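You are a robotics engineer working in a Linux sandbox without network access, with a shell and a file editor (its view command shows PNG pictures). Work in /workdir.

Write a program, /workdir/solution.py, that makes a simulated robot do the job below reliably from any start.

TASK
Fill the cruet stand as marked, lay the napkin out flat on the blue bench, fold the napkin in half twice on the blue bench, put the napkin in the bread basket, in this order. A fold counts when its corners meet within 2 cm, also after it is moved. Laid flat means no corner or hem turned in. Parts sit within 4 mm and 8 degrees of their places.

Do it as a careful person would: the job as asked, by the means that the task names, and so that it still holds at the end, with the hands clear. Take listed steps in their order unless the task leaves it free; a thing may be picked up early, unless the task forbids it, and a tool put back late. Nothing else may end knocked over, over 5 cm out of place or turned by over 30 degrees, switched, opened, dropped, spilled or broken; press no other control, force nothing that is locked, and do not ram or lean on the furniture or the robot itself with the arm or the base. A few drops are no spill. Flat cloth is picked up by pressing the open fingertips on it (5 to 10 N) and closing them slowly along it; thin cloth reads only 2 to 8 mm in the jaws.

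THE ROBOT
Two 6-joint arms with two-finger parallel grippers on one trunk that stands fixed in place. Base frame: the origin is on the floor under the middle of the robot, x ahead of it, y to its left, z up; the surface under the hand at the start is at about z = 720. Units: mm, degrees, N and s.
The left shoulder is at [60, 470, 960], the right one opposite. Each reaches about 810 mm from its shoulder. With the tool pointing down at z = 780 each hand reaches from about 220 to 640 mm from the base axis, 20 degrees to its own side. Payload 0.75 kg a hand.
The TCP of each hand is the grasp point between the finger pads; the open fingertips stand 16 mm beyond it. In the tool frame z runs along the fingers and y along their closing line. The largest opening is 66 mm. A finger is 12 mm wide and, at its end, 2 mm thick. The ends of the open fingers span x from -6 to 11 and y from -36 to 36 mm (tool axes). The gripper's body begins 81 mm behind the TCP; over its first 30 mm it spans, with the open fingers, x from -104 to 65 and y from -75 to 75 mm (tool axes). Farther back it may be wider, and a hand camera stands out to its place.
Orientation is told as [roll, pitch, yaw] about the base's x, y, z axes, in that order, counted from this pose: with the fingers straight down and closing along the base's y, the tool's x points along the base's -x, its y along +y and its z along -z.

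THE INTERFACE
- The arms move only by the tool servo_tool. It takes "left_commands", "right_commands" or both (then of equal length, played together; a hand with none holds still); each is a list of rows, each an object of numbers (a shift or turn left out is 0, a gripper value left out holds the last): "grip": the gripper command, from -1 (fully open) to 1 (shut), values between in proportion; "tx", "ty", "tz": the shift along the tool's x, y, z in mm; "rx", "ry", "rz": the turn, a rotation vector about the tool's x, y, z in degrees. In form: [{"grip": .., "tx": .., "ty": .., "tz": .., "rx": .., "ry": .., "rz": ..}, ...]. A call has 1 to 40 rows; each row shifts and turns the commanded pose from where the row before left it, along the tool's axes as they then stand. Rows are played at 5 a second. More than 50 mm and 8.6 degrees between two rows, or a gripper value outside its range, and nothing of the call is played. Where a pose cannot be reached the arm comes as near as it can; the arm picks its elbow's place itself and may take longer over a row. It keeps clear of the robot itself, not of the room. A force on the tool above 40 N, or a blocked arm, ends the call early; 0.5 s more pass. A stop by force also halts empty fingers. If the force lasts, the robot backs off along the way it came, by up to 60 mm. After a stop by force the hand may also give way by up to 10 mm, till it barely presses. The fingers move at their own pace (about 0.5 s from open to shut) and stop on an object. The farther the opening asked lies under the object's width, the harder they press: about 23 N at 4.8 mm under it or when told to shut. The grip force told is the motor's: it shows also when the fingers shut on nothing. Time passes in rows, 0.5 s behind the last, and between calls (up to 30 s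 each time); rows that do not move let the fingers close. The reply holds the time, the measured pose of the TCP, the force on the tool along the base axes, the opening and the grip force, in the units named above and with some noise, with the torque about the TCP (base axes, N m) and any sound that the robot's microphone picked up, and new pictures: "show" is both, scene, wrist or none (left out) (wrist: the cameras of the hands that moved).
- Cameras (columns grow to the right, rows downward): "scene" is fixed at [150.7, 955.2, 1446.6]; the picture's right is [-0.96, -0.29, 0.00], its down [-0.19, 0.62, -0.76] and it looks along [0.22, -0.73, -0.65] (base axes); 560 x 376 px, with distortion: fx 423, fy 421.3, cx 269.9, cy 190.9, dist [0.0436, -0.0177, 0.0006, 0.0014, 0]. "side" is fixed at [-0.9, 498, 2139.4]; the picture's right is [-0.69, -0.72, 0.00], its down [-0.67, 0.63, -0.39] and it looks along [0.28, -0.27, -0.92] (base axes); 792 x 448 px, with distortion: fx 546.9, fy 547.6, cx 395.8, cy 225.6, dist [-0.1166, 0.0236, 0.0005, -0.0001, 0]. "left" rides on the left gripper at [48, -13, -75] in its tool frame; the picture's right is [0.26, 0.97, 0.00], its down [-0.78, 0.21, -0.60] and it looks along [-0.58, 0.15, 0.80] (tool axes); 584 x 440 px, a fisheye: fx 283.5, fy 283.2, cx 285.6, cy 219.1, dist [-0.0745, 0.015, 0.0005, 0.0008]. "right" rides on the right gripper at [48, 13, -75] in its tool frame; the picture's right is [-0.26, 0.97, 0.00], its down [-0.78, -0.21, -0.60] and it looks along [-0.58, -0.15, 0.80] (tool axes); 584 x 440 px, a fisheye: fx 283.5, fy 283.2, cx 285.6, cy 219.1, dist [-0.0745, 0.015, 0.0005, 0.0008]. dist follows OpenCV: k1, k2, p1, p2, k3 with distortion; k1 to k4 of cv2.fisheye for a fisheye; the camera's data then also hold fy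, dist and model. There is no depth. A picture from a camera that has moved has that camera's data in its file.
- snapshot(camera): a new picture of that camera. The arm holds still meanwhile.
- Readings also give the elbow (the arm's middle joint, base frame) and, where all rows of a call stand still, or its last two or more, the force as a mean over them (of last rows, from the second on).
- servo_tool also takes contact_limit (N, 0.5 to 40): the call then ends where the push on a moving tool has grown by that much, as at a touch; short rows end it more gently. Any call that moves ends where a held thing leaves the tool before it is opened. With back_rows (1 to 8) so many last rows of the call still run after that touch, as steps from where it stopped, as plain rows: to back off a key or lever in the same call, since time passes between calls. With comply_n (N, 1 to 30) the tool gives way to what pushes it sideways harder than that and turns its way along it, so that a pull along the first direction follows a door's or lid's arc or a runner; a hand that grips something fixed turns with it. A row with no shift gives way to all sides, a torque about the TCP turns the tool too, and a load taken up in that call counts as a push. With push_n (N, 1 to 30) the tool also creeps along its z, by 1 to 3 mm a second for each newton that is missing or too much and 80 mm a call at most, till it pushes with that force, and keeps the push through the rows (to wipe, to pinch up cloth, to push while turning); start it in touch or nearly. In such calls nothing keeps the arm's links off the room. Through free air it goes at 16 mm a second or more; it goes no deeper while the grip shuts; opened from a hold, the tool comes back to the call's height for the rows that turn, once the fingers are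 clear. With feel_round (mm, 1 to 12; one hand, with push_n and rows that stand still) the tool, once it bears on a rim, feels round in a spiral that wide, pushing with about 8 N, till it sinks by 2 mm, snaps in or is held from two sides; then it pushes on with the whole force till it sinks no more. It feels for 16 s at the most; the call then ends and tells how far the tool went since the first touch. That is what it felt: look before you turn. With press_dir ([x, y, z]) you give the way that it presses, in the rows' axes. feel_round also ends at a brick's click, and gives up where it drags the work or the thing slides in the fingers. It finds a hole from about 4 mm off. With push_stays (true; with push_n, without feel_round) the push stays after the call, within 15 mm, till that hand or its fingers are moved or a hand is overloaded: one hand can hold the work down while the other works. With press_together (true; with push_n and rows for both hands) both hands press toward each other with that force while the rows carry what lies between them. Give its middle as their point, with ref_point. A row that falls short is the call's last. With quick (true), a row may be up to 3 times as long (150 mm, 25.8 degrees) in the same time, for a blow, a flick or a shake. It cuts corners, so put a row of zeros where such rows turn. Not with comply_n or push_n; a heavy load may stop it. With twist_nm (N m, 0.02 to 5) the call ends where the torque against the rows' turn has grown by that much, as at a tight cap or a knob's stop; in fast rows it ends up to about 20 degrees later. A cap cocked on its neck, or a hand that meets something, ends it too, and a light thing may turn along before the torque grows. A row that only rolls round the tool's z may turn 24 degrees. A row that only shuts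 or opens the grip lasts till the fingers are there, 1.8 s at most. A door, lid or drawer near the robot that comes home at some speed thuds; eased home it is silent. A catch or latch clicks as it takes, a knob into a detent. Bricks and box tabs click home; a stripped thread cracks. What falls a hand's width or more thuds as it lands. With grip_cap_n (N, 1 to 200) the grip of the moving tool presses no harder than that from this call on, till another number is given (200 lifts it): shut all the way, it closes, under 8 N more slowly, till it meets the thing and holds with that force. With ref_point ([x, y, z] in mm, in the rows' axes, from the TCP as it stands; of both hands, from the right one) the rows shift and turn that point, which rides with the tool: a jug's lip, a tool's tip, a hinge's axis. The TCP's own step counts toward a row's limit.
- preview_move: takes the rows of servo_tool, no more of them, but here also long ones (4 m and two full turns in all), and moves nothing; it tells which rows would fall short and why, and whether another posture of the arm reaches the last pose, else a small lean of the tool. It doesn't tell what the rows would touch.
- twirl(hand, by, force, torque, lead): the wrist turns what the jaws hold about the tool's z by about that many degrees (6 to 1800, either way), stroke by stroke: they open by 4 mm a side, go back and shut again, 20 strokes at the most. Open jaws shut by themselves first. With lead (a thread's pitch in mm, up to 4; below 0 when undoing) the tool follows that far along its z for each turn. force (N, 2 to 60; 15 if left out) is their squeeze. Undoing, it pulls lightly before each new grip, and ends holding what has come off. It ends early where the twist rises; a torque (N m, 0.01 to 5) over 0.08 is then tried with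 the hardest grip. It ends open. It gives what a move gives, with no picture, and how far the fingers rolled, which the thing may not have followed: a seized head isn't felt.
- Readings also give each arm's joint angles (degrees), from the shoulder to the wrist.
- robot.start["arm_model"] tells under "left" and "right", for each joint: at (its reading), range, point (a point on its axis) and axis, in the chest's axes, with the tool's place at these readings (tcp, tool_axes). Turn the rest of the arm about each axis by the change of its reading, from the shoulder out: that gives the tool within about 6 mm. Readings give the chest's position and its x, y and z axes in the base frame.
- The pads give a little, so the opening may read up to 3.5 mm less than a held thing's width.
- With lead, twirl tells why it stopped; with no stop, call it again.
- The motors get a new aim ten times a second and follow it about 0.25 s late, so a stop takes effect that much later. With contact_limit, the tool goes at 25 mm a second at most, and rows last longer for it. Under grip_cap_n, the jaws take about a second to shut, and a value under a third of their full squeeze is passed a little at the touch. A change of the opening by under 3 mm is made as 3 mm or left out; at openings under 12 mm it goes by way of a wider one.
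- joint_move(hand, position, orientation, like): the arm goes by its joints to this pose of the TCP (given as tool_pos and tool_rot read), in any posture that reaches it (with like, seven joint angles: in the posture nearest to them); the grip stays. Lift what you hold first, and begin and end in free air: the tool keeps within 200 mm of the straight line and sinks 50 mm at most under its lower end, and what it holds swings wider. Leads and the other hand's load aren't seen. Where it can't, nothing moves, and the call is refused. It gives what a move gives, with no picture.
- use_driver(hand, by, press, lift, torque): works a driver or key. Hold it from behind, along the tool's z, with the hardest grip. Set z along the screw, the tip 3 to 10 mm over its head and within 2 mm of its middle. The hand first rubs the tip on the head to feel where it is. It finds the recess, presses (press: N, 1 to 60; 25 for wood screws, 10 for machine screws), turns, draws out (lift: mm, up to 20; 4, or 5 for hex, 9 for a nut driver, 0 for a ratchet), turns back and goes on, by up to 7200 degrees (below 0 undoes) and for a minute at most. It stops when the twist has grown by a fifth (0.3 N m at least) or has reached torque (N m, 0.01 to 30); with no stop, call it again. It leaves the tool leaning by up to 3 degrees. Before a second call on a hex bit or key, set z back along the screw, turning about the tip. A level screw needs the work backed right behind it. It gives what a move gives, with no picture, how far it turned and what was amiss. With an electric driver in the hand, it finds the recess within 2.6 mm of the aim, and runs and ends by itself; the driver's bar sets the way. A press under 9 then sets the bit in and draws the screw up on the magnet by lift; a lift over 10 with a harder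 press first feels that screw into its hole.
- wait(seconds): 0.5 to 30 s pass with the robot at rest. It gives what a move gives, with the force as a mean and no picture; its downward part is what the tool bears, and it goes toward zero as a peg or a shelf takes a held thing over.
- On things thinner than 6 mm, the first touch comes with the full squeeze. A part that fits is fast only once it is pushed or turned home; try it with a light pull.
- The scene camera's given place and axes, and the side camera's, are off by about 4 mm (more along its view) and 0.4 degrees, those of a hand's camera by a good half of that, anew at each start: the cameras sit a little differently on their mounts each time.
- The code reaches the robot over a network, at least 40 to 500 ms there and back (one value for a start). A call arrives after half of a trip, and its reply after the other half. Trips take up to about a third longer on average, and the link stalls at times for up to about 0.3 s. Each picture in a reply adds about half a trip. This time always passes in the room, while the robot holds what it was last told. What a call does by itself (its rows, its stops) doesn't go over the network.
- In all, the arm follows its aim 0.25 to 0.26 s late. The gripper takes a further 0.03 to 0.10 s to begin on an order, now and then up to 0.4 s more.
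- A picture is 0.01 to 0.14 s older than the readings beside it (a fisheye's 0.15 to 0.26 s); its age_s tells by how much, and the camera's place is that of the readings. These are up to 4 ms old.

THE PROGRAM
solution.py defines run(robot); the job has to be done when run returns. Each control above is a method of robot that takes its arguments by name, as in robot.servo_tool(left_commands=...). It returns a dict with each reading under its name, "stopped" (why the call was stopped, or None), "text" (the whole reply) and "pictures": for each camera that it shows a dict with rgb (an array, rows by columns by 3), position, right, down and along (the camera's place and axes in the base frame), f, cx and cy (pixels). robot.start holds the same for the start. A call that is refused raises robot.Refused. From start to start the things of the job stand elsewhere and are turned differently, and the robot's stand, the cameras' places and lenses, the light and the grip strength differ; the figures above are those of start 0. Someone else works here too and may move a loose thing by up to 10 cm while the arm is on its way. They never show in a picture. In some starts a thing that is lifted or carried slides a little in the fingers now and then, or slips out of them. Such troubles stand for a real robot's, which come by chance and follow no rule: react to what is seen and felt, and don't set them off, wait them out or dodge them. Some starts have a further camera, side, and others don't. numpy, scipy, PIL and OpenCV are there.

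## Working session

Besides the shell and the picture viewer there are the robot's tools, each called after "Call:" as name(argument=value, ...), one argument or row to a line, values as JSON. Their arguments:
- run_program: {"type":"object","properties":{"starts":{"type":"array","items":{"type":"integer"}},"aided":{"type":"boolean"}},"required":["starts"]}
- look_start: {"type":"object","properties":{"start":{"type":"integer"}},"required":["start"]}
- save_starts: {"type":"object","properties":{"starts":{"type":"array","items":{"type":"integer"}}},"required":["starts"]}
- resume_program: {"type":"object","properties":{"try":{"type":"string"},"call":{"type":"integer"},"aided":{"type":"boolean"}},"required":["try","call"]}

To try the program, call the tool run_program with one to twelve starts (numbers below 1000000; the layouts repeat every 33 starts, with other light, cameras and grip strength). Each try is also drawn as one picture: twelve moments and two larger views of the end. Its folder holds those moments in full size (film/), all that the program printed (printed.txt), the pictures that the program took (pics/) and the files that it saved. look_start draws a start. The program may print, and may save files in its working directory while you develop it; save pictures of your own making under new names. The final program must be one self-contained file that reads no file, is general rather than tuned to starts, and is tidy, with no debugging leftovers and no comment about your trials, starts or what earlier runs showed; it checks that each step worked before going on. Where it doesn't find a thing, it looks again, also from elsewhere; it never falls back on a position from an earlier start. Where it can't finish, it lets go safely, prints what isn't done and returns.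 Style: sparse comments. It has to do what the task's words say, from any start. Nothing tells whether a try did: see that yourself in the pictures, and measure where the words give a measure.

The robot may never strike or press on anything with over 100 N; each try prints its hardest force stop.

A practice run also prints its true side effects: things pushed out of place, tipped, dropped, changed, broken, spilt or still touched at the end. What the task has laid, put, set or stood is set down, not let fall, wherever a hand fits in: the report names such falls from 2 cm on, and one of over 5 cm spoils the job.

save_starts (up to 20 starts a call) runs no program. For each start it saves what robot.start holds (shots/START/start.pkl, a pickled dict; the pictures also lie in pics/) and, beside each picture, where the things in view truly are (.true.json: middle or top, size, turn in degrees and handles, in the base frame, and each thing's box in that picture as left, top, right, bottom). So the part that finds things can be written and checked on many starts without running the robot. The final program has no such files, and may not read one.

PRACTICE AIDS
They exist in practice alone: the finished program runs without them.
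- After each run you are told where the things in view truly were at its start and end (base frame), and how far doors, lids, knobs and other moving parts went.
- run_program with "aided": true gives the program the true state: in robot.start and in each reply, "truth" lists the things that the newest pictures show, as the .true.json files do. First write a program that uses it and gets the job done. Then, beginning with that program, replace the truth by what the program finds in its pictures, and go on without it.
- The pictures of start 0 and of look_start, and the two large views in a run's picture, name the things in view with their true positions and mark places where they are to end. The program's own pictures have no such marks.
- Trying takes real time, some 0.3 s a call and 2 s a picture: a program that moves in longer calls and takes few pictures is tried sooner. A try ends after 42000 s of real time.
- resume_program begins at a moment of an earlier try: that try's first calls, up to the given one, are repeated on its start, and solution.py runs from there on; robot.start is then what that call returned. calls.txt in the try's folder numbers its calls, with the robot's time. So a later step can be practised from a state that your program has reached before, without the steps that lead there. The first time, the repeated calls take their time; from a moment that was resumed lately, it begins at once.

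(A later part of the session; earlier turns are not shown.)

```bash
cd /workdir; cat dev/parts/70_cloth.py
```

```text
# ---------------------------------------------------------------- handling the napkin

BITE = 45.0
INSET = 15.5
HANG = 285.0
HEM = 15.0
BACK, DRAG = 16.0, 24.0
FLIP_SPIN = 45.0
RIDGE_FORCE = 7


class Hold:
    """A pinch at a point; its fingers close along a heading, which leads into the cloth."""

    def __init__(self, arm, point, inward, yaw, pitch, width=BITE):
        self.arm, self.point, self.inward = arm, np.asarray(point, float), inward
        self.yaw, self.pitch, self.width = yaw, pitch, width
        self.spin, self.last_pitch = 0, pitch
        self.shut = self.point + width / 2 * toward(inward)

    def pose(self, xy, height=0, spin=0, pitch=None):
        yaw = self.yaw + spin
        axes = tool_axes([0, self.pitch if pitch is None else pitch, yaw])
        return tipped(at_height(xy, TOUCH_Z + height), axes, yaw)

    def carried(self, xy, height, spin=0, pitch=None):
        return leaned(self.arm, self.pose(xy, height, spin, pitch))


class Hands:
    def __init__(self, rig, survey):
        self.rig, self.survey, self.room = rig, survey, survey.room
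        self.width, self.chance = BITE, np.random.default_rng(0)

    def look(self, target):
        arms = self.rig.arms
        self.rig.travel({arm: [within_reach(arm, raised(arm.goal, max(0, 930 - arm.goal[2])), 3),
                               self.survey.overview(arm, target)] for arm in arms}, 220, {arm: -1 for arm in arms})
        return [self.rig.look(arm) for arm in arms]

    def see(self, tag="look"):
        for target in ([430.0, 0], [400.0, -150], [400.0, 150]):
            napkin = Napkin(self.look(np.array(target)), self.room)
            if napkin.area > 0.08 * SIDE ** 2:
                self.debug(tag, napkin)
                return napkin
        raise Unfinished("the napkin was not found")

    def stereo_poses(self, arm, point):
        radial = heading(point - arm.shoulder[:2])
        aside = np.r_[85 * toward(radial + 90), 0, 0, 0, 0]
        for distance, slant in itertools.product(range(200, 400, 25), (5, 15, -5, 25, 35)):
            pose = viewpoint(arm, at_height(point, BENCH_Z), radial, slant, distance)
            if all(in_reach(arm, pose + way * aside, 6) and self.room.clearance(arm, pose + way * aside, 66) > 20
                   for way in (-1, 0, 1)):
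                return pose - aside, pose + aside
        raise Mishap("the napkin could not be seen from near")

    def peer(self, points):
        """For each hand, two pictures of its point from near."""
        poses = {arm: self.stereo_poses(arm, point) for arm, point in points.items()}
        views = {arm: [] for arm in points}
        for side in (0, 1):
            self.rig.travel({arm: [pair[side]] for arm, pair in poses.items()}, 220, {arm: -1 for arm in points})
            for arm in points:
                views[arm].append(self.rig.look(arm))
        return views

    def level_pitches(self, arm, xy, yaw, width):
        """The tilts at which both fingertips can be set on a point, the least first."""
        for pitch in sorted(range(-48, 49, 6), key=abs):
            pose = tipped(at_height(xy, TOUCH_Z), tool_axes([0, pitch, yaw]), yaw)
            if in_reach(arm, pose, 4) and self.room.clearance(arm, pose, width) > 5:
                yield pitch

    def holds(self, arm, point, inward, width=BITE, leeway=(0,), tilts=1):
        """Possible pinches at a point, with their costs, the cheapest first."""
        radial, found = heading(point - arm.shoulder[:2]), []
        for off, flip in itertools.product(leeway, (0, 180)):
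            yaw = radial + wrap(inward + off - 90 + flip - radial)
            for pitch in itertools.islice(self.level_pitches(arm, point, yaw, width), tilts):
                cost = abs(off) + 0.7 * abs(pitch) + 0.1 * abs(yaw - radial)
                found.append((cost, Hold(arm, point, inward + off, yaw, pitch, width)))
        return sorted(found, key=lambda entry: entry[0])

    def pairs(self, options):
        """Pinches for both hands that leave each other room."""
        for pair in sorted(itertools.product(*options), key=lambda pair: pair[0][0] + pair[1][0]):
            holds = [hold for _, hold in pair]
            if between_hands(self.rig.arms, [hold.pose(hold.point) for hold in holds], holds[0].width) > 30:
                yield holds

    def touch_down(self, poses, force=7):
        """Lowers the fingertips till both bear on what is under them; returns the goals that keep them so."""
        pushes = {arm: arm.give(-(force[arm] if isinstance(force, dict) else force) * UP) for arm in poses}
        goals = {arm: pose + pushes[arm] for arm, pose in poses.items()}
        for _ in range(6):
            self.rig.move({arm: [goal] for arm, goal in goals.items()}, 40, pressing=True)
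            done = True
            for arm, pose in poses.items():
                now = arm.pose()
                held, roll = now[2] - goals[arm][2], pose[3] - now[3]
                if held < -0.6 * pushes[arm][2]:
                    goals[arm][2], done = now[2] + pushes[arm][2], False
                if abs(roll) > 0.2:
                    goals[arm][3], done = goals[arm][3] + roll, False
            if done:
                break
        return goals

    def work_jaws(self, goals, inward, width, draw=0):
        """Shuts or opens the jaws on the bench; the finger that lies toward inward stands still, or draws back."""
        travel = max(abs(width - arm.width) for arm in goals)
        done = np.r_[np.linspace(0, 1, int(travel / 4.5) + 2)[1:], 1, 1]
        paths, grips = {}, {}
        for arm, goal in goals.items():
            closing = tool_axes(goal[3:])[:, 1]
            shift = closing * (closing[:2] @ inward[arm]) * ((arm.width - width) / 2 - draw)
            paths[arm] = goal + done[:, None] * np.r_[shift, 0, 0, 0]
            grips[arm] = arm.grip + done * (grip_for(width) - arm.grip)
        self.rig.play(paths, grips, pressing=True)

    def unload(self, arms):
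        self.rig.play({arm: [raised(arm.pose(), rise) for rise in (-2, 1, 1, 1, 3)] for arm in arms}, pressing=True)

    def lift_off(self, arms):
        self.unload(arms)
        self.rig.travel({arm: [within_reach(arm, raised(arm.pose(), 70), 3)] for arm in arms})

    def approach(self, poses, width):
        rig = self.rig
        rig.travel({arm: [within_reach(arm, raised(pose, 180) + [0, 40 * arm.side, 0, 0, 0, 0], 4), raised(pose, 60)]
                    for arm, pose in poses.items()}, 220, {arm: grip_for(width) for arm in poses})
        rig.travel({arm: [raised(pose, 12)] for arm, pose in poses.items()}, 90)

    def bite(self, poses, inward, width, force=7):
        """Presses the open fingertips on the cloth and gathers it between them."""
        self.rig.settle(list(poses), 1.5, 3)
        goals = self.touch_down(poses, force)
        self.work_jaws(goals, inward, width)
        self.unload(poses)

    def pinch(self, poses, inward, width, force=7):
        self.approach(poses, width)
        self.debug("hover")
        self.bite(poses, inward, 0, force)
        print("pinch", [(arm.width, tip_of(arm.pose()).round(1)) for arm in poses])

    def fits(self, holds, route, width=4):
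        arms = [hold.arm for hold in holds]
        return all(all(in_reach(arm, pose, 3) and self.room.clearance(arm, pose, width) > 4 for arm, pose in zip(arms, poses))
                   and (len(arms) == 1 or between_hands(arms, poses, width) > 22) for poses in route)

    def carry(self, holds, route, speed=150, **options):
        stopped = self.rig.move({hold.arm: poses for hold, poses in zip(holds, zip(*route))}, speed, **options)
        if stopped or min(hold.arm.width for hold in holds) < 0.6:
            print("lost", stopped, [hold.arm.width for hold in holds])
            raise Mishap("the napkin could not be carried")

    def put_down(self):
        """Lowers whatever cloth is still held to the bench and lets go."""
        rig = self.rig
        holding = [arm for arm in rig.arms if arm.grip > 0 and arm.width > 0.6]
        for arm in rig.arms:
            if arm not in holding:
                self.survey.go(arm, self.survey.parking(arm), 66)
        routes = {}
        for arm in holding:
            tip = tip_of(arm.pose())
            xy = tip[:2] if len(holding) == 2 else np.array([400, 110 * arm.side])
            routes[arm] = [leaning(arm, at_height(np.maximum(xy, (290, -999)), z), arm.goal[5])
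                           for z in (tip[2], TOUCH_Z + 25)]
        if routes:
            rig.move(routes, 120)
            rig.set_grip({arm: grip_for(40) for arm in holding})
            rig.travel({arm: [within_reach(arm, raised(arm.pose(), 70), 3)] for arm in holding})

    def bar(self, holds, middle, span, height, across=90, share=1):
        """Poses for both hands with their fingertips on a level line, by that share turned for laying."""
        return [hold.carried(np.asarray(middle) + hold.arm.side * span / 2 * toward(across), height, share * hold.spin,
                             hold.pitch + share * (hold.last_pitch - hold.pitch)) for hold in holds]

    def lay_route(self, holds, span, way, flip):
        """From hanging to lying; it drags the hem a little where it first touches."""
        bar = lambda x, height: self.bar(holds, [x, 0], span, height)
        lasts = range(int(min(590, self.room.ledge[0] - 75)), 500, -15) if way > 0 else range(285, 340, 10)
        for last in lasts:
            pitches = [next(self.level_pitches(hold.arm, [last, hold.arm.side * span / 2], hold.yaw + hold.spin, 25), None)
                       for hold in holds]
            if None in pitches:
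                continue
            for hold, pitch in zip(holds, pitches):
                hold.last_pitch = pitch
            for first in range(215, 260, 15) if way > 0 else range(int(min(660, self.room.ledge[0] - 25)), 540, -15):
                route = [bar(first, HANG + 15), bar(first + way * 70, HANG - 28), bar(last - way * (DRAG + 10 * flip), 30)]
                if self.fits(holds, route):
                    return route
        return None

    def land(self, holds, poses, way=0):
        """Sets the pinched tips down moving backward, so that they trail outward, and unrolls the pinch."""
        rig = self.rig
        inward = {hold.arm: toward(hold.inward + hold.spin) for hold in holds}
        back = lambda hold, pose, by, height: hold.pose(tip_of(pose)[:2] + by * inward[hold.arm], height, hold.spin,
                                                        hold.last_pitch)
        rig.settle(list(inward), 3, 2)
        self.carry(holds, [[back(hold, pose, by, height) for hold, pose in zip(holds, poses)]
                           for by, height in ((2, 18), (BACK, 3))], 40, pressing=True)
        goals = self.touch_down({hold.arm: back(hold, pose, BACK, 0) for hold, pose in zip(holds, poses)}, 4)
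        self.debug("landed")
        self.work_jaws(goals, inward, min(holds[0].width + 4, 66), BACK)
        if way:
            rig.move({arm: [arm.goal + [way * (DRAG + 3), 0, 0, 0, 0, 0]] for arm in inward}, 50, pressing=True)
        self.lift_off(inward)

    def take(self, holds):
        floor = lambda point: (BASKET_FLOOR - BENCH_Z) * self.room.in_basket(point)
        self.pinch({hold.arm: hold.pose(hold.point, floor(hold.point)) for hold in holds},
                   {hold.arm: toward(hold.inward) for hold in holds}, holds[0].width)

    def corner_holds(self, arm, corner, count=6):
        point = corner.tip + (INSET + self.width / 2) * toward(corner.inward)
        return self.holds(arm, point, corner.inward, self.width, (0, 15, -15, 30, -30, 45, -45))[:count]

    def plan_spread(self, corners, body, flip):
        arms = self.rig.arms
        way = 1 if wrap(heading(body - corners[1].tip) - heading(corners[0].tip - corners[1].tip)) > 0 else -1
        for holds in itertools.islice(self.pairs(list(map(self.corner_holds, arms, corners))), 8):
            for hold, corner in zip(holds, corners):
                hold.spin = wrap(90 + 90 * way + hold.arm.side * way * (FLIP_SPIN if flip else 45) - corner.inward)
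            if not self.lay_route(holds, 250, -way if flip else way, flip):
                continue
            line, middle = holds[0].shut - holds[1].shut, (holds[0].shut + holds[1].shut) / 2
            route = [self.bar(holds, middle + f * ([420, 0] - middle), norm(line) - 6 * f, 60 + 280 * f,
                              heading(line) + f * wrap(90 - heading(line)), f) for f in np.linspace(0, 1, 5)]
            if self.fits(holds, route):
                return holds, route, -way if flip else way, flip
        return None

    def stretch(self, holds, span):
        arms = self.rig.arms
        for want in np.arange(span + 6, 345, 12):
            self.carry(holds, [self.bar(holds, [420, 0], want, 340)], 60, pressing=True)
            span = norm(tip_of(arms[0].pose()) - tip_of(arms[1].pose()))
            if want - span > 5:
                break
        print("span", span.round(), [arm.width for arm in arms])
        return span - 2

    def spread(self, holds, route, way, flip):
        """Lifts the napkin by two tips, draws it taut between them and lays it out."""
        self.take(holds)
        self.carry(holds, route[:1], 90)
        self.carry(holds, route[1:])
        span = self.stretch(holds, norm(holds[0].shut - holds[1].shut))
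        lay = self.lay_route(holds, span, way, flip)
        if lay is None:
            raise Mishap("the napkin could not be carried")
        self.carry(holds, [[raised(pose, 30) for pose in lay[0]], lay[0]])
        self.rig.settle(self.rig.arms, 4, 2)
        self.debug("start")
        self.carry(holds, lay[1:], 120)
        self.debug("laid")
        self.land(holds, lay[-1], 0 if flip else way)

    def plan_trail(self, corner, twist):
        options = sorted((entry for arm in self.rig.arms for entry in self.corner_holds(arm, corner)), key=lambda entry: entry[0])
        for _, hold in options:
            side = hold.arm.side
            first = np.array([290.0, -150 * side])
            for last in np.array([[570, 220], [570, 180], [570, 140], [520, 140]]) * [1, side]:
                hold.spin = wrap(heading(first - last) - hold.inward + twist)
                hold.last_pitch = next(self.level_pitches(hold.arm, last, hold.yaw + hold.spin, 50), None)
                if hold.last_pitch is None:
                    continue
                above = np.array([400.0, 0])
                route = [[hold.carried(hold.shut, 60)], [hold.carried(hold.shut + 0.5 * (above - hold.shut), 300)],
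                         [hold.carried(above, 450, hold.spin / 2, 0)], [hold.carried(first, 440, hold.spin, 0)],
                         [hold.carried(first + 0.2 * (last - first), 340, hold.spin, 0)],
                         [hold.carried(last, 30, hold.spin, hold.last_pitch)]]
                if self.fits([hold], route):
                    return [hold], route
        return None

    def trail(self, holds, route):
        """Lifts the napkin by one tip till it hangs, and draws it out across the bench."""
        self.survey.park(self.rig.other(holds[0].arm))
        self.take(holds)
        self.carry(holds, route[:1], 90)
        self.carry(holds, route[1:4])
        self.debug("start")
        self.carry(holds, route[4:], 130)
        self.land(holds, route[-1])

    def open_out(self, napkin, last, flip=False, twist=0, daring=0):
        """Lays the napkin out anew, by corners far from the last points.

        With flip its other face comes up; with a twist it is laid on its edge, so that a fold falls open.
        """
        def worth(corner):
            trailing = min([norm(corner.tip - point) for point in last], default=0) > 200
            usual = np.clip(corner.trueness, 0, 0.8) + 0.3 * (corner.opening < 105) + 0.3 * trailing
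            return (1 - corner.opening / 100 if twist else usual) + daring * self.chance.random()

        worths = {corner: worth(corner) for corner in napkin.corners}
        corners = sorted(worths, key=worths.get, reverse=True)
        pairs = [(a, b) for a, b in itertools.permutations(corners[:6], 2) if 150 < norm(a.tip - b.tip) < 350]
        pairs.sort(key=lambda pair: -sum(map(worths.get, pair)) - norm(pair[0].tip - pair[1].tip) / 600
                   + abs(wrap(heading(pair[0].tip - pair[1].tip) - 90)) / 600)
        for pair in pairs if not twist and (last or napkin.area > 0.4 * SIDE ** 2) else ():
            plan = self.plan_spread(pair, napkin.middle, flip)
            if plan:
                print("spread", [(c.tip.round().tolist(), round(float(c.trueness), 2)) for c in pair], plan[2], "FLIP" * flip, self.width)  # dev
                self.spread(*plan)
                return [tip_of(arm.goal)[:2] for arm in self.rig.arms]
        for corner, turned in itertools.product(corners, (twist, -twist) if twist else (0,)):
            plan = self.plan_trail(corner, turned)
            if plan:
                print("trail", corner.tip.round(), round(corner.trueness, 2), plan[0][0].arm.name, turned, self.width)  # dev
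                self.trail(*plan)
                return [tip_of(plan[0][0].arm.goal)[:2]]
        raise Unfinished("the napkin lies where it cannot be picked up")

    def unfold(self, napkin, tips):
        """Opens a folded napkin by its top layer, whose own corners lie near these points."""
        self.width = 40
        corners = [Corner(napkin, np.argmin(norm(napkin.outline - tip))) for tip in tips]
        for corner in corners:
            corner.tip = corner.tip + 8 * toward(corner.inward)
        plans = (self.plan_spread(pair, napkin.middle, False) for pair in itertools.permutations(corners, 2))
        if plan := next(filter(None, plans), None):
            self.spread(*plan)
        elif plan := self.plan_trail(corners[0], 0):
            self.trail(*plan)
        print("unfold", plan and len(plan[0]))
        return [tip_of(hold.arm.goal)[:2] for hold in plan[0]] if plan else []

    def touches(self, arm, points, beside=None):
        """Ways to lead the shut fingertips through points on the bench, the most upright first."""
        radial, found = heading(np.mean(points, 0) - arm.shoulder[:2]), []
        leans = [np.zeros(3)] + [np.r_[tilt * toward(radial + 90 + way), 0]
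                                 for tilt in (10, 20, 30, 40) for way in range(0, 360, 45)]
        for yaw in radial + np.array([0, 45, -45, 90, -90, 135, -135]):
            route, cost = [], 0.1 * abs(yaw - radial)
            for xy in points:
                for lean in leans:
                    pose = tipped(at_height(xy, TOUCH_Z), turn(lean) @ tool_axes([0, 0, yaw]), yaw)
                    if in_reach(arm, pose, 4) and self.room.clearance(arm, pose, 4) > 5 and (
                            beside is None or between_hands((arm, self.rig.other(arm)), (pose, beside), 4) > 15):
                        route.append(pose)
                        cost += norm(lean) / len(points)
                        break
            if len(route) == len(points):
                found.append((cost, np.array(route)))
        return sorted(found, key=lambda entry: entry[0])

    def bear_down(self, poses, forces):
        """Sets shut fingertips on the bench; returns by how much each goal lies off its pose."""
        rig = self.rig
        rig.travel({arm: [within_reach(arm, raised(pose, 130) + [0, 40 * arm.side, 0, 0, 0, 0], 4), raised(pose, 14)]
                    for arm, pose in poses.items()},
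                   200, {arm: 1 for arm in poses})
        rig.settle(list(poses), 3, 2)
        goals = self.touch_down(poses, forces)
        return {arm: goals[arm] - pose for arm, pose in poses.items()}

    def stroke(self, tracks, force=4):
        """Draws the cloth along the bench under shut fingertips, through each hand's points."""
        rig = self.rig
        options = {arm: self.touches(arm, points) for arm, points in tracks.items()}
        if not all(options.values()):
            return False
        routes = {arm: found[0][1] for arm, found in options.items()}
        offsets = self.bear_down({arm: route[0] for arm, route in routes.items()}, force)
        starts = {arm: tip_of(arm.pose()) - tip_of(route[0]) for arm, route in routes.items()}
        rig.move({arm: route[1:] + offsets[arm] for arm, route in routes.items()}, 50, pressing=True)
        for _ in range(2):
            lags = {arm: (tip_of(route[-1]) + starts[arm] - tip_of(arm.pose()))[:2] for arm, route in routes.items()}
            print("lags", list(lags.values()))
            if max(map(norm, lags.values())) > 2:
                rig.move({arm: [arm.goal + np.r_[np.clip(lags[arm], -5, 5), 0, 0, 0, 0]] for arm in routes}, 50, pressing=True)
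        self.lift_off(routes)
        return True

    def free(self, middle, across, length, depth, margin=3):
        """Whether a rectangle of bench is clear; its length runs along across."""
        local = box_surface((-length / 2, length / 2), (-depth / 2, depth / 2), (0, 0), 20)
        points = local @ about_z(across).T + at_height(middle, BENCH_Z + 10)
        return self.room.gap(points).min() > margin and points[:, 0].min() > self.room.front

    def fold_route(self, holds, end, across, ahead, drag):
        """Lifts a ridge till both halves hang, and lays them down behind it."""
        line, middle = holds[0].point - holds[1].point, (holds[0].point + holds[1].point) / 2
        span, hang = norm(line), SIDE / 2 - holds[0].width / 2
        start = end - (hang + drag) * ahead
        if not self.free((start + end) / 2 + 10 * ahead, across, span + 2 * HEM, hang + drag + 20):
            return None
        for hold in holds:
            hold.spin = across - heading(line)
        bar = lambda at, height, share=1: self.bar(holds, at, span, height, across - (1 - share) * holds[0].spin, share)
        route = [bar(middle, 50, 0), bar(middle, hang + 45, 0)]
        route += [bar(middle + f * (start - middle), hang + 45, f) for f in (0.25, 0.5, 0.75, 1)]
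        route += [bar(start, hang + 18), bar(start + (drag + 20) * ahead, hang - 25), bar(end - 10 * ahead, 20), bar(end, 8)]
        route += [bar(end + 25 * ahead, 9), bar(end + 25 * ahead, 70)]
        return route if self.fits(holds, route[::-1][:2], 22) and self.fits(holds, route[::-1][2:]) else None

    def plan_fold(self, points, width, places):
        line = heading(points[0] - points[1])
        options = [self.holds(arm, point, line + 90, width, tilts=9) for arm, point in zip(self.rig.arms, points)]
        pairs, kinds = [], set()
        for holds in self.pairs(options):
            kind = tuple(round(hold.yaw) for hold in holds)
            if kind not in kinds:
                kinds.add(kind)
                pairs.append(holds)
        for place, holds in itertools.product(places, pairs):
            route = self.fold_route(holds, *place)
            if route:
                print("fold", place, [(round(h.yaw), h.pitch) for h in holds])
                return holds, route
        return None

    def fold(self, holds, route):
        rig, arms = self.rig, self.rig.arms
        self.pinch({hold.arm: hold.pose(hold.point) for hold in holds}, {arm: np.zeros(2) for arm in arms}, holds[0].width, RIDGE_FORCE)
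        self.debug('pinched')
        self.carry(holds, route[:2], 80)
        print([arm.width for arm in arms])
        self.carry(holds, route[2:7], 120)
        rig.settle(arms, 3, 2)
        self.debug("start")
        self.carry(holds, route[7:10], 90)
        self.debug("laid")
        rig.settle(arms, 2, 2)
        rig.set_grip({arm: grip_for(22) for arm in arms}, 2)
        rig.travel(dict(zip(arms, zip(*route[10:]))), 80)

    def first_places(self):
        places = [(abs(side) + 0.5 * abs(x - 400) + 3 * tilt + 2 * (60 - drag) + 0.3 * abs(side), x, side, tilt, far, drag)
                  for x in range(370, 461, 15) for side in range(-60, 91, 15) for tilt in (5, 15, 25, 35) for far in (1, -1)
                  for drag in (60, 40, 25)]
        for _, x, side, tilt, far, drag in sorted(places):
            across = 90 - far * (90 - tilt)
            ahead = toward(90 + far * tilt)
            yield np.array([x, side]) + 60 * ahead, across, ahead, drag

    def smooth_out(self, napkin, way):
        """Draws the far hem outward or the near one inward, and its corners apart."""
        far_left, near_left, near_right, far_right = napkin.upright
        ends = np.array([far_left, far_right] if way > 0 else [near_left, near_right])
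        along = unit(ends[0] - ends[1])
        out = way * toward(heading(along) - 90)
        starts = ends - 34 * out - 36 * np.array([along, -along])
        travel = min(35, self.room.ledge[0] - 12 - ends[:, 0].max() if way > 0 else starts[:, 0].min() - 266)
        if travel < 12:
            return False
        apart = np.clip(SIDE + 6 - norm(ends[0] - ends[1]), 0, 30) / 2
        print("smooth", way, round(travel), round(apart))
        return self.stroke({arm: [start, start + travel * out + arm.side * apart * along]
                            for arm, start in zip(self.rig.arms, starts)})

    def unfurl(self, tip, inward, blunt):
        """Pins the cloth behind a turned-in tip with one finger and wipes the tip outward with the other."""
        start = tip + (blunt / 2 + 12) * inward
        options = [entry for arm in self.rig.arms
                   for entry in self.holds(arm, start - 30 * inward, heading(inward), 66, (0, 15, -15), 3)]
        for _, hold in sorted(options, key=lambda entry: entry[0]):
            arm, way = hold.arm, toward(hold.inward)
            axes = turn(3 * np.cross(UP, np.r_[way, 0])) @ tool_axes(hold.pose(start)[3:])
            pose = tipped(at_height(hold.point + 30 * way, TOUCH_Z), axes, hold.yaw)
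            if in_reach(arm, pose, 3):
                print("unfurl", tip.round(), round(blunt), arm.name, hold.pitch, round(hold.inward - heading(inward)))
                self.survey.park(self.rig.other(arm))
                self.approach({arm: pose}, 0)
                self.rig.settle([arm], 1.5, 3)
                self.work_jaws(self.touch_down({arm: pose}, 4), {arm: way}, 66)
                self.lift_off([arm])
                return True
        return False

    def flatten(self, napkin, last=()):
        way, strokes, wiped, areas, misses = 1, 0, [], [], 0
        for step in range(60):
            napkin = self.see() if step or last else napkin
            if napkin.is_flat():
                return napkin
            try:
                fresh = [tuck for tuck in napkin.tucks(26, 85) if all(norm(tuck[0] - point) > 60 for point in wiped)]
                wiped += [point for point, _, _ in fresh]
                if [tuck for tuck in fresh if self.unfurl(*tuck)]:
                    continue
                if napkin.is_open() and strokes < 3:
                    way = -way if strokes else np.sign(last[0][0] - napkin.middle[0]) if last else 1
                    strokes += 1
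                    if self.smooth_out(napkin, way) or self.smooth_out(napkin, way := -way):
                        continue
                under = [point for point, _, _ in napkin.tucks(BLUNT, 62) if napkin.area > 0.93 * SIDE ** 2]
                areas.append(napkin.area / SIDE ** 2)
                stuck = len(areas) > 2 and areas[-1] < min(0.7, areas[-3] + 0.1)
                self.width = (BITE, 66, 56)[misses % 3]
                last = self.open_out(napkin, under or last, bool(under), stuck * self.chance.choice((90, -90)),
                                     0.3 * stuck + 0.3 * (misses // 2))
                strokes, wiped, misses, areas = 0, [], 0, [] if stuck else areas
            except Mishap:
                self.put_down()
                misses, areas = misses + 1, areas[:-1]
        raise Unfinished("the napkin could not be laid flat")

    def halve(self, napkin, width=66, beyond=4):
        points = napkin.midline(HEM, 14)
        points += beyond * toward(heading(points[0] - points[1]) - 90)
        plan = self.plan_fold(points, width, self.first_places())
        if plan is None:
            raise Mishap("the napkin could not be carried")
        self.fold(*plan)
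        return self.see("fold1")
```

```bash
cd /workdir; cat dev/parts/80_job.py; cat dev/parts/60_napkin.py
```

```text
# ---------------------------------------------------------------- the job

class Job:
    def __init__(self, robot):
        self.rig = Rig(robot)
        self.survey = Survey(self.rig)
        self.mover = Mover(self.rig, self.survey)
        self.filler = Filler(self.rig, self.survey, self.mover)
        self.hands = Hands(self.rig, self.survey)
        self.folder = Folder(self.hands)

    def fold_twice(self, napkin):
        """Returns the napkin as it then lies, and whether it is folded twice."""
        napkin = self.hands.halve(napkin)
        for _ in range(3):
            if not napkin.is_strip():
                break
            if self.folder.fold_over(napkin):
                napkin = self.hands.see("fold2")
                return napkin, napkin.is_square()
            napkin = self.hands.see("fold1")
        return napkin, False

    def stow(self, napkin):
        """Returns the napkin as it then lies, and whether that is folded in the basket."""
        self.survey.park(self.rig.left)
        self.survey.see_basket()
        self.folder.turn_stack(napkin)
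        for _ in range(3):
            napkin = self.hands.see("turned")
            if not napkin.is_square():
                break
            if self.folder.stow(napkin):
                napkin = self.folder.see_stowed()
                return napkin, napkin.is_square() and self.survey.room.in_basket(napkin.outline)
        return napkin, False

    def do_napkin(self):
        napkin = self.hands.see()
        for _ in range(6):
            try:
                napkin, done = self.fold_twice(self.hands.flatten(napkin))
                if done:
                    napkin, done = self.stow(napkin)
                if done:
                    return
            except Mishap as mishap:
                print("mishap", mishap)
                self.hands.put_down()
                napkin = self.hands.see()
        raise Unfinished("the napkin is not folded in the basket")

    def clear_bench(self):
        self.survey.park(self.rig.left)
        self.survey.see_basket()
        self.survey.park(self.rig.right)
        self.survey.find_stand()
        self.mover.make_room()

    def free_hands(self):
        if self.filler.held:
            self.filler.recover()
        self.hands.put_down()

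    def attempt(self, step):
        """Carries out a step, beginning it again after a mishap."""
        for _ in range(3):
            try:
                return step()
            except Mishap as mishap:
                trouble = mishap
                with contextlib.suppress(Mishap):
                    self.free_hands()
        raise Unfinished(trouble)

    def finish(self):
        self.mover.put_back()
        napkin = self.folder.see_stowed()
        self.survey.park(self.rig.right)
        if not (napkin.is_square() and self.survey.room.in_basket(napkin.outline)):
            raise Unfinished("the napkin does not look neatly folded in the basket")

    def give_up(self, troubles):
        for step in (self.free_hands, self.mover.put_back):
            with contextlib.suppress(*troubles):
                step()


def run(robot):
    job = Job(robot)
    steps = {"filling the cruet stand": lambda: job.filler.fill(job.survey.begin()),
             "making room on the bench": job.clear_bench,
             "spreading and folding the napkin and putting it in the basket": job.do_napkin,
             "putting the stand and the basket back": job.finish}
    troubles = (Unfinished, Mishap, robot.Refused, ValueError, IndexError, cv2.error)
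    for index, step in enumerate(steps.values()):
        try:
            job.attempt(step)
        except troubles as trouble:
            job.give_up(troubles)
            print("Stopped: %s. Not done: %s." % (trouble, "; ".join(list(steps)[index:])))  # keep
            return
    print("The cruet stand is filled and the folded napkin is in the bread basket.")  # keep


# ---------------------------------------------------------------- seeing the napkin

SIDE = 330.0
BLUNT = 29.0  # a tip that is wider than this is turned in
CHECK = 29.3  # the period of the checks; the napkin's midlines are borders between stripes


def hues(rgb):
    """Redness against green, and warmth against blue."""
    r, g, b = np.moveaxis(rgb, -1, 0) + 4
    return (r - g) / (r + g), (r - b) / (r + b), (g - b) / (g + b)


def spread_out(values, known, sigma):
    """Fills a raster from its known cells."""
    known = known.astype(np.float32)
    blur = lambda image: cv2.GaussianBlur(image, (0, 0), sigma)
    return (blur(values * known) + 1e-3 * np.median(values[known > 0])) / (blur(known) + 1e-3)


def cloth_in(view, grid, room, z):
    """For each cell: whether this picture shows cloth there, and whether it shows the cell at all."""
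    points = at_height(grid.points, z)
    pixels = view.project(points)
    rgb = sample(smooth(view, 0.5), pixels)
    hidden = room.hidden(view, 4)
    paint_hull(hidden, view, on_stand(room.stand, box_surface((-85, 85), (-70, 70), (-26, 0), 200)))
    shown = (sample(hidden, pixels, 1) == 0) & (room.before_ledge(points) > 6) & (points[..., 0] > room.front + 3)
    red, warm, yellow = hues(rgb)
    checks = shown & (red > 0.24) & (yellow < 0.4 * red) & (rgb[..., 0] > 45)
    checks = cv2.morphologyEx(checks.astype(np.uint8), cv2.MORPH_OPEN, disc(2 / grid.step))
    if checks.sum() * grid.step ** 2 < 200:
        return np.zeros(grid.shape, bool), shown, red
    distance = ndimage.distance_transform_edt(checks == 0) * grid.step
    near = shown & (distance < 18) & (warm > -0.08)
    whites = near & (red < np.percentile(red[near], 25))
    white, tint = np.median(warm[whites]), np.median(yellow[whites])
    bench = spread_out(warm, shown & (distance > 30) & (warm < white - 0.03), 12 / grid.step)
    cloth = shown & (distance < 45) & (warm > (white + bench) / 2) & (yellow < tint + 0.06 + 0.3 * np.maximum(red, 0))
    return cloth, shown, red


class Corner:
    """A tip of the outline; trueness tells how well it and its checks match a flat corner of the napkin."""

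    def __init__(self, napkin, index):
        outline = napkin.outline
        self.tip = outline[index]
        near = napkin.inner[norm(napkin.inner - self.tip) < 55]
        self.inward = heading(near.mean(0) - self.tip)
        self.opening = len(near) * 9 / (np.pi * 55 ** 2) * 360
        fits = [self.match(napkin, self.inward + turned) for turned in range(-16, 17, 4)]
        self.trueness, point, inward = max(fits, key=lambda fit: fit[0])
        if self.trueness > 0.55:
            self.tip, self.inward = point, inward

    def match(self, napkin, inward):
        axes = np.array([toward(inward - 45), toward(inward + 45)])
        steps = np.arange(-27, 80, 2.0)
        points = self.tip + np.stack(np.meshgrid(steps, steps, indexing="ij"), -1) @ axes
        cloth, red = (napkin.grid.read(image, points) for image in (napkin.mask.astype(np.float32), napkin.red))
        u, v = np.meshgrid(*[np.arange(-15, 64, 2.0)] * 2, indexing="ij")
        inside = ((u > 0) & (v > 0)).astype(np.float32)
        total = lambda image, weight: cv2.matchTemplate(image, weight.astype(np.float32), cv2.TM_CCORR)
        wrong = (inside.sum() - total(cloth, inside) + total(cloth, 1 - inside)) / inside.sum()
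        spread = np.sqrt(np.maximum(total(red ** 2, inside) - total(red, inside) ** 2 / inside.sum(), 1e-3))
        checks = sum(np.abs(total(red, unit((inside * np.sin(2 * np.pi * (w - SIDE / 2) / CHECK)).ravel()).reshape(u.shape)))
                     for w in (u, v)) / spread / np.sqrt(2)
        score = checks - 2 * wrong
        cell = np.array(np.unravel_index(np.argmax(score), score.shape))
        return score.max(), self.tip + (2 * cell - 12) @ axes, inward


class Napkin:
    """The napkin's outline on the bench, from pictures taken at different places."""

    def __init__(self, views, room, z=BENCH_Z + 3):
        self.grid = grid = Grid((150, -560), (780, 480), 1.0)
        self.views = views  # dev
        masks, shown, reds = map(np.array, zip(*(cloth_in(view, grid, room, z) for view in views)))
        self.sights = list(zip(reds, shown))
        mask = (masks.any(0) & (masks | ~shown).all(0)).astype(np.uint8)
        mask = cv2.morphologyEx(cv2.morphologyEx(mask, cv2.MORPH_CLOSE, disc(2)), cv2.MORPH_OPEN, disc(2))
        contours = cv2.findContours(mask, cv2.RETR_EXTERNAL, cv2.CHAIN_APPROX_NONE)[0]
        self.area = max(map(cv2.contourArea, contours), default=0)
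        if self.area:
            contour = max(contours, key=cv2.contourArea)
            self.mask = cv2.drawContours(np.zeros_like(mask), [contour], 0, 1, -1)
            self.outline = grid.point(contour[:, 0, ::-1])
            self.inner = grid.points[::3, ::3][self.mask[::3, ::3] > 0]
            self.middle = self.inner.mean(0)
            nearness = shown / np.array([norm(at_height(grid.points, z) - view.position) ** 6 for view in views])
            self.red = ((reds * nearness).sum(0) / (nearness.sum(0) + 1e-30)).astype(np.float32)

    def corners(self):
        kernel = disc(28).astype(np.float32)
        filled = self.grid.read(cv2.filter2D(self.mask.astype(np.float32), -1, kernel / kernel.sum()), self.outline)
        tips = (filled < 0.42) & (filled <= ndimage.minimum_filter1d(filled, 61, mode="wrap"))
        return [Corner(self, index) for index in np.flatnonzero(tips & ~np.roll(tips, 1))]

    def frame(self):
        """The corners of the four straight lines that bound the outline best, counterclockwise."""
        box = cv2.boxPoints(cv2.minAreaRect(self.outline.astype(np.float32))).astype(float)
        box = box[np.argsort([heading(point - self.middle) for point in box])]
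        for _ in range(3):
            lines = []
            for a, b in zip(box, np.roll(box, -1, 0)):
                along, across = (self.outline - a) @ unit(b - a), (self.outline - a) @ toward(heading(b - a) + 90)
                near = (np.abs(along - norm(b - a) / 2) < norm(b - a) / 2 - 15) & (np.abs(across) < 30)
                if near.sum() < 20:
                    return box
                *way, x, y = cv2.fitLine(self.outline[near].astype(np.float32), cv2.DIST_L2, 0, 0.01, 0.01).ravel()
                lines.append([way[1], -way[0], way[0] * y - way[1] * x])
            meets = np.cross(np.roll(lines, 1, 0), lines)
            box = meets[:, :2] / meets[:, 2:]
        return box

    @property
    def upright(self):
        """The frame's corners: far left, near left, near right, far right."""
        return np.roll(self.frame, -np.argmax(self.frame @ [1, 1]), 0)

    @property
    def sides(self):
        return norm(np.roll(self.frame, -1, 0) - self.frame)

    def stripe_way(self, about):
        """The direction of the stripes that run near a given one."""
        core = cv2.erode(self.mask, disc(10))[::3, ::3] > 0
        angles = heading(about) + np.arange(-7, 7.1, 0.2)
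        strength = np.zeros(len(angles))
        for red, shown in self.sights:
            used = core & shown[::3, ::3]
            points, values = self.grid.points[::3, ::3][used], red[::3, ::3][used]
            bands = (points @ toward(heading(about) + 90) // (2 * CHECK)).astype(int)
            waves = np.exp(2j * np.pi / CHECK * points @ toward(angles + 90))
            for band in np.unique(bands):
                strength += np.abs((values[bands == band] - values.mean()) @ waves[bands == band])
        return toward(angles[np.argmax(strength)])

    def shear(self):
        """By how many degrees the weave is out of square; positive where the frame's first corner is acute."""
        a, b, c, d = self.frame
        return np.degrees(np.arcsin(self.stripe_way(b - a + c - d) @ self.stripe_way(d - a + c - b)))

    def tips(self):
        """For each corner of the frame: the outline's farthest point, the way into the cloth, and how blunt it is."""
        tips = []
        for corner, before, after in zip(self.frame, np.roll(self.frame, 1, 0), np.roll(self.frame, -1, 0)):
            inward = unit(unit(before - corner) + unit(after - corner))
            depth = self.outline @ inward
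            front = self.outline[depth < depth.min() + 5]
            across = front @ toward(heading(inward) + 90)
            middle = (front[np.argmin(across)] + front[np.argmax(across)]) / 2
            tips.append((middle + (depth.min() - middle @ inward) * inward, inward, np.ptp(across)))
        return tips

    @property
    def tip_gaps(self):
        return norm(self.outline[:, None] - self.frame).min(0)

    @property
    def dents(self):
        """How far the outline strays inside and outside its frame."""
        depths = [cv2.pointPolygonTest(self.frame.astype(np.float32), tuple(map(float, point)), True) for point in self.outline[::3]]
        return max(depths), -min(depths)

    def tucks(self, least, most):
        """The tips of a nearly open napkin that are so blunt."""
        return [tip for tip in self.tips if least <= tip[2] < most] if self.area > 0.65 * SIDE ** 2 else []

    def is_open(self):
        """Whether all four tips show, though there may be rucks."""
        return (self.area > 0.88 * SIDE ** 2 and self.sides.min() > SIDE - 45 and not self.tucks(BLUNT, 999)
                and max(self.dents) < 20)

    def is_flat(self):
        return (self.is_open() and self.area > 0.975 * SIDE ** 2 and self.sides.min() > SIDE - 15
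                and self.tip_gaps.max() < 15 and max(self.dents) < 14 and abs(self.shear) < 2)

    def end_widths(self):
        """How wide a strip that runs away from the robot is near its two ends."""
        _, _, near, far = self.upright
        along, across = (self.inner - near) @ unit(far - near), (self.outline - near) @ toward(heading(far - near) + 90)
        places = (self.outline - near) @ unit(far - near)
        return np.array([np.ptp(across[np.abs(places - end) < 40]) for end in (along.min(), along.max())])

    def is_strip(self):
        """Whether it lies folded once, lengthwise away from the robot, with no layer standing out."""
        left, _, right, _ = norm(np.roll(self.upright, -1, 0) - self.upright)
        return (self.area > 0.46 * SIDE ** 2 and min(left, right) > SIDE - 14 and right - left < 13
                and self.end_widths().max() < 175 and self.tip_gaps.max() < 14 and max(self.dents) < 12)

    def is_square(self):
        return (self.area > 0.225 * SIDE ** 2 and self.sides.max() < 181 and self.tip_gaps.max() < 18
                and max(self.dents) < 14)

    def stripes(self, point, way):
        """The stripes that cross a line through a point, as a wave's amplitude and phase there."""
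        along, across = np.arange(-58, 58.1, 2.0), np.arange(-12, 18, 2.0)
        inward = toward(heading(way) + 90)
        inward *= np.sign(inward @ (self.middle - point))
        profile = self.grid.read(self.red, point + along[:, None, None] * way + across[:, None] * inward).mean(1)
        return np.sum((profile - profile.mean()) * np.hanning(len(along)) * np.exp(2j * np.pi * along / CHECK))

    def midline(self, inset, most):
        """Points on the line that halves the napkin, inside its left and its right edge, told by the checks."""
        first = np.argmax(self.frame[:, 1] + np.roll(self.frame[:, 1], -1))
        a, b, c, d = np.roll(self.frame, -first, 0)
        ends, ways = np.array([a + b, c + d]) / 2, unit(np.array([b - a, c - d]))
        points = ends + inset * unit(ends[::-1] - ends)
        waves = np.array([self.stripes(point, way) for point, way in zip(points, ways)])
        shifts = np.angle(waves * -1j * np.sign(waves.sum().imag)) / (2 * np.pi) * CHECK
        print("midline", shifts, np.abs(waves))
        return points + np.clip(shifts, -most, most)[:, None] * ways
```

```bash
cd /workdir; wc -l dev/parts/*.py; sed -n 1,45p dev/parts/75_scoop.py; cat dev/x_a3.py; cat dev/ed.py dev/build.sh dev/final.py
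```

```text
   398 dev/parts/10_base.py
   253 dev/parts/20_stand.py
   172 dev/parts/30_room.py
   242 dev/parts/40_things.py
   160 dev/parts/50_survey.py
    86 dev/parts/52_mover.py
   468 dev/parts/55_fill.py
   221 dev/parts/60_napkin.py
   518 dev/parts/70_cloth.py
   297 dev/parts/75_scoop.py
   105 dev/parts/80_job.py
  2920 total


# ---------------------------------------------------------------- taking several layers by their faces

SLOPE, FLIP = 38.0, 165.0
ARCH, GATHER = 62.0, 17.0
FINGER = 4.0  # how far the fingertips' middle lies from the tool's axis
OVER_RIM = [(35, 85, 45), (-25, 92, 45), (-70, 82, 45), (-110, 62, 45), (-160, 40, 48)]  # before the rim, up, slope


def sloped(arm, tip, way, slope, flip=0, width=0):
    """The pose that slopes down along a heading, rolled about its axis, with its lower fingertip at a point."""
    yaw = way + 90 * arm.side
    axes = tool_axes([arm.side * (slope - 90), 0, yaw]) @ about_z(-arm.side * flip)
    return tipped(tip + width / 2 * axes[:, 1] * np.sign(axes[2, 1]), axes, yaw + arm.side * flip)


def cloth_at(view, points):
    """Which points show cloth, in a patch that holds some bench too."""
    rgb = sample(smooth(view, 0.8), view.project(points))
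    warm = hues(rgb)[1]
    bench = np.percentile(warm, 10)
    white = np.percentile(np.r_[warm[warm > bench + 0.09], 0.1], 15)
    cloth = rgb[..., 0] - rgb[..., 2] > (bench + white) / 2 * (rgb[..., 0] + rgb[..., 2]) + 6
    return ndimage.binary_opening(cloth, np.ones((3, 3)))


class Scoop:
    """An edge that a hand takes from outside; places count from a corner along it, inward and up."""

    def __init__(self, arm, corner, along, middle, gape=40, deep=24):
        self.arm, self.corner, self.along, self.gape, self.deep = arm, corner, unit(along), gape, deep
        across = toward(heading(along) + 90)
        self.inward = across * np.sign(across @ (middle - corner))
        self.axes = np.array([[*self.along, 0], [*self.inward, 0], UP])
        self.grasp = 40.0

    def point(self, *place):
        return at_height(self.corner, BENCH_Z) + np.stack(np.broadcast_arrays(*place), -1) @ self.axes

    def place(self, point):
        return (point - self.point(0, 0, 0)) @ self.axes.T

    def pose(self, inside, height, width=0, flip=0, slope=SLOPE, ahead=0):
        return sloped(self.arm, self.point(self.grasp + ahead, inside, height), heading(self.inward), slope, flip, width)
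from x_a2 import *
def hooks(D,tags=('arched','slid','clamped','lifted','over','laid')):
    def debug(tag,scoops=()):
        if tag in tags:
            V=[D.g.look(a) for a in D.g.arms]; ks=[copy.copy(s) for s in scoops]
            for k in ks: k.arm=copy.copy(k.arm)
            keepview('near%02d.pkl'%D.k,*V,tag=tag,oc=D.say('pic%d %s'%(D.k,tag)),scoops=ks); D.put(np.hstack([(255*(v.rgb/255.)**.7).astype(np.uint8) for v in V]),tag)
        else: D.say(tag)
    D.K.debug=debug
def second(robot,stow=False):
    D=Dev(robot); hooks(D); N=D.H.see('fold1'); ok=D.K.fold_over(N); N=D.H.see('fold2' if ok else 'fold1')
    if ok and stow: print(D.J.stow(N)[1])
class Ed:
    def __init__(s,name):
        import glob; s.p=glob.glob('/workdir/dev/parts/%s*.py'%name)[0]; s.s=open(s.p).read()
    def cut(s,a,b,new=''):
        i=s.s.index(a); j=s.s.index(b,i) if b else len(s.s); s.s=s.s[:i]+new+s.s[j:]; open(s.p,'w').write(s.s)
    def rep(s,a,b,n=1):
        assert s.s.count(a)==n,(a,s.s.count(a)); s.s=s.s.replace(a,b); open(s.p,'w').write(s.s)
#!/bin/sh
cd /workdir/dev; cat parts/*.py > sol.py; python3 -m py_compile sol.py
"""parts -> /workdir/dev/final_solution.py (no prints, no hooks)"""
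import re,glob,sys,ast
src=''.join(open(f).read() for f in sorted(glob.glob('/workdir/dev/parts/*.py'))); out=[]
for l in src.split('\n'):
    t=l.strip()
    if t.endswith('# keep'): out.append(l[:-len('  # keep')]); continue
    if t.endswith('# dev') or re.match(r'(print|self\.debug|self\.hands\.debug)\(',t): continue
    out.append(l)
s='\n'.join(out)
s=re.sub(r'\.see\("fold[12]"\)','.see()',s).replace('def see(self, tag="look")','def see(self)').replace('except Mishap as mishap:\n                self.','except Mishap:\n                self.')
ast.parse(s); open('/workdir/dev/final_solution.py','w').write(s)
print(len(s.split('\n')),'lines; long:',[i+1 for i,l in enumerate(s.split('\n')) if len(l)>120][:60]); print([l.strip() for l in s.split('\n') if 'debug' in l or 'print(' in l])
```

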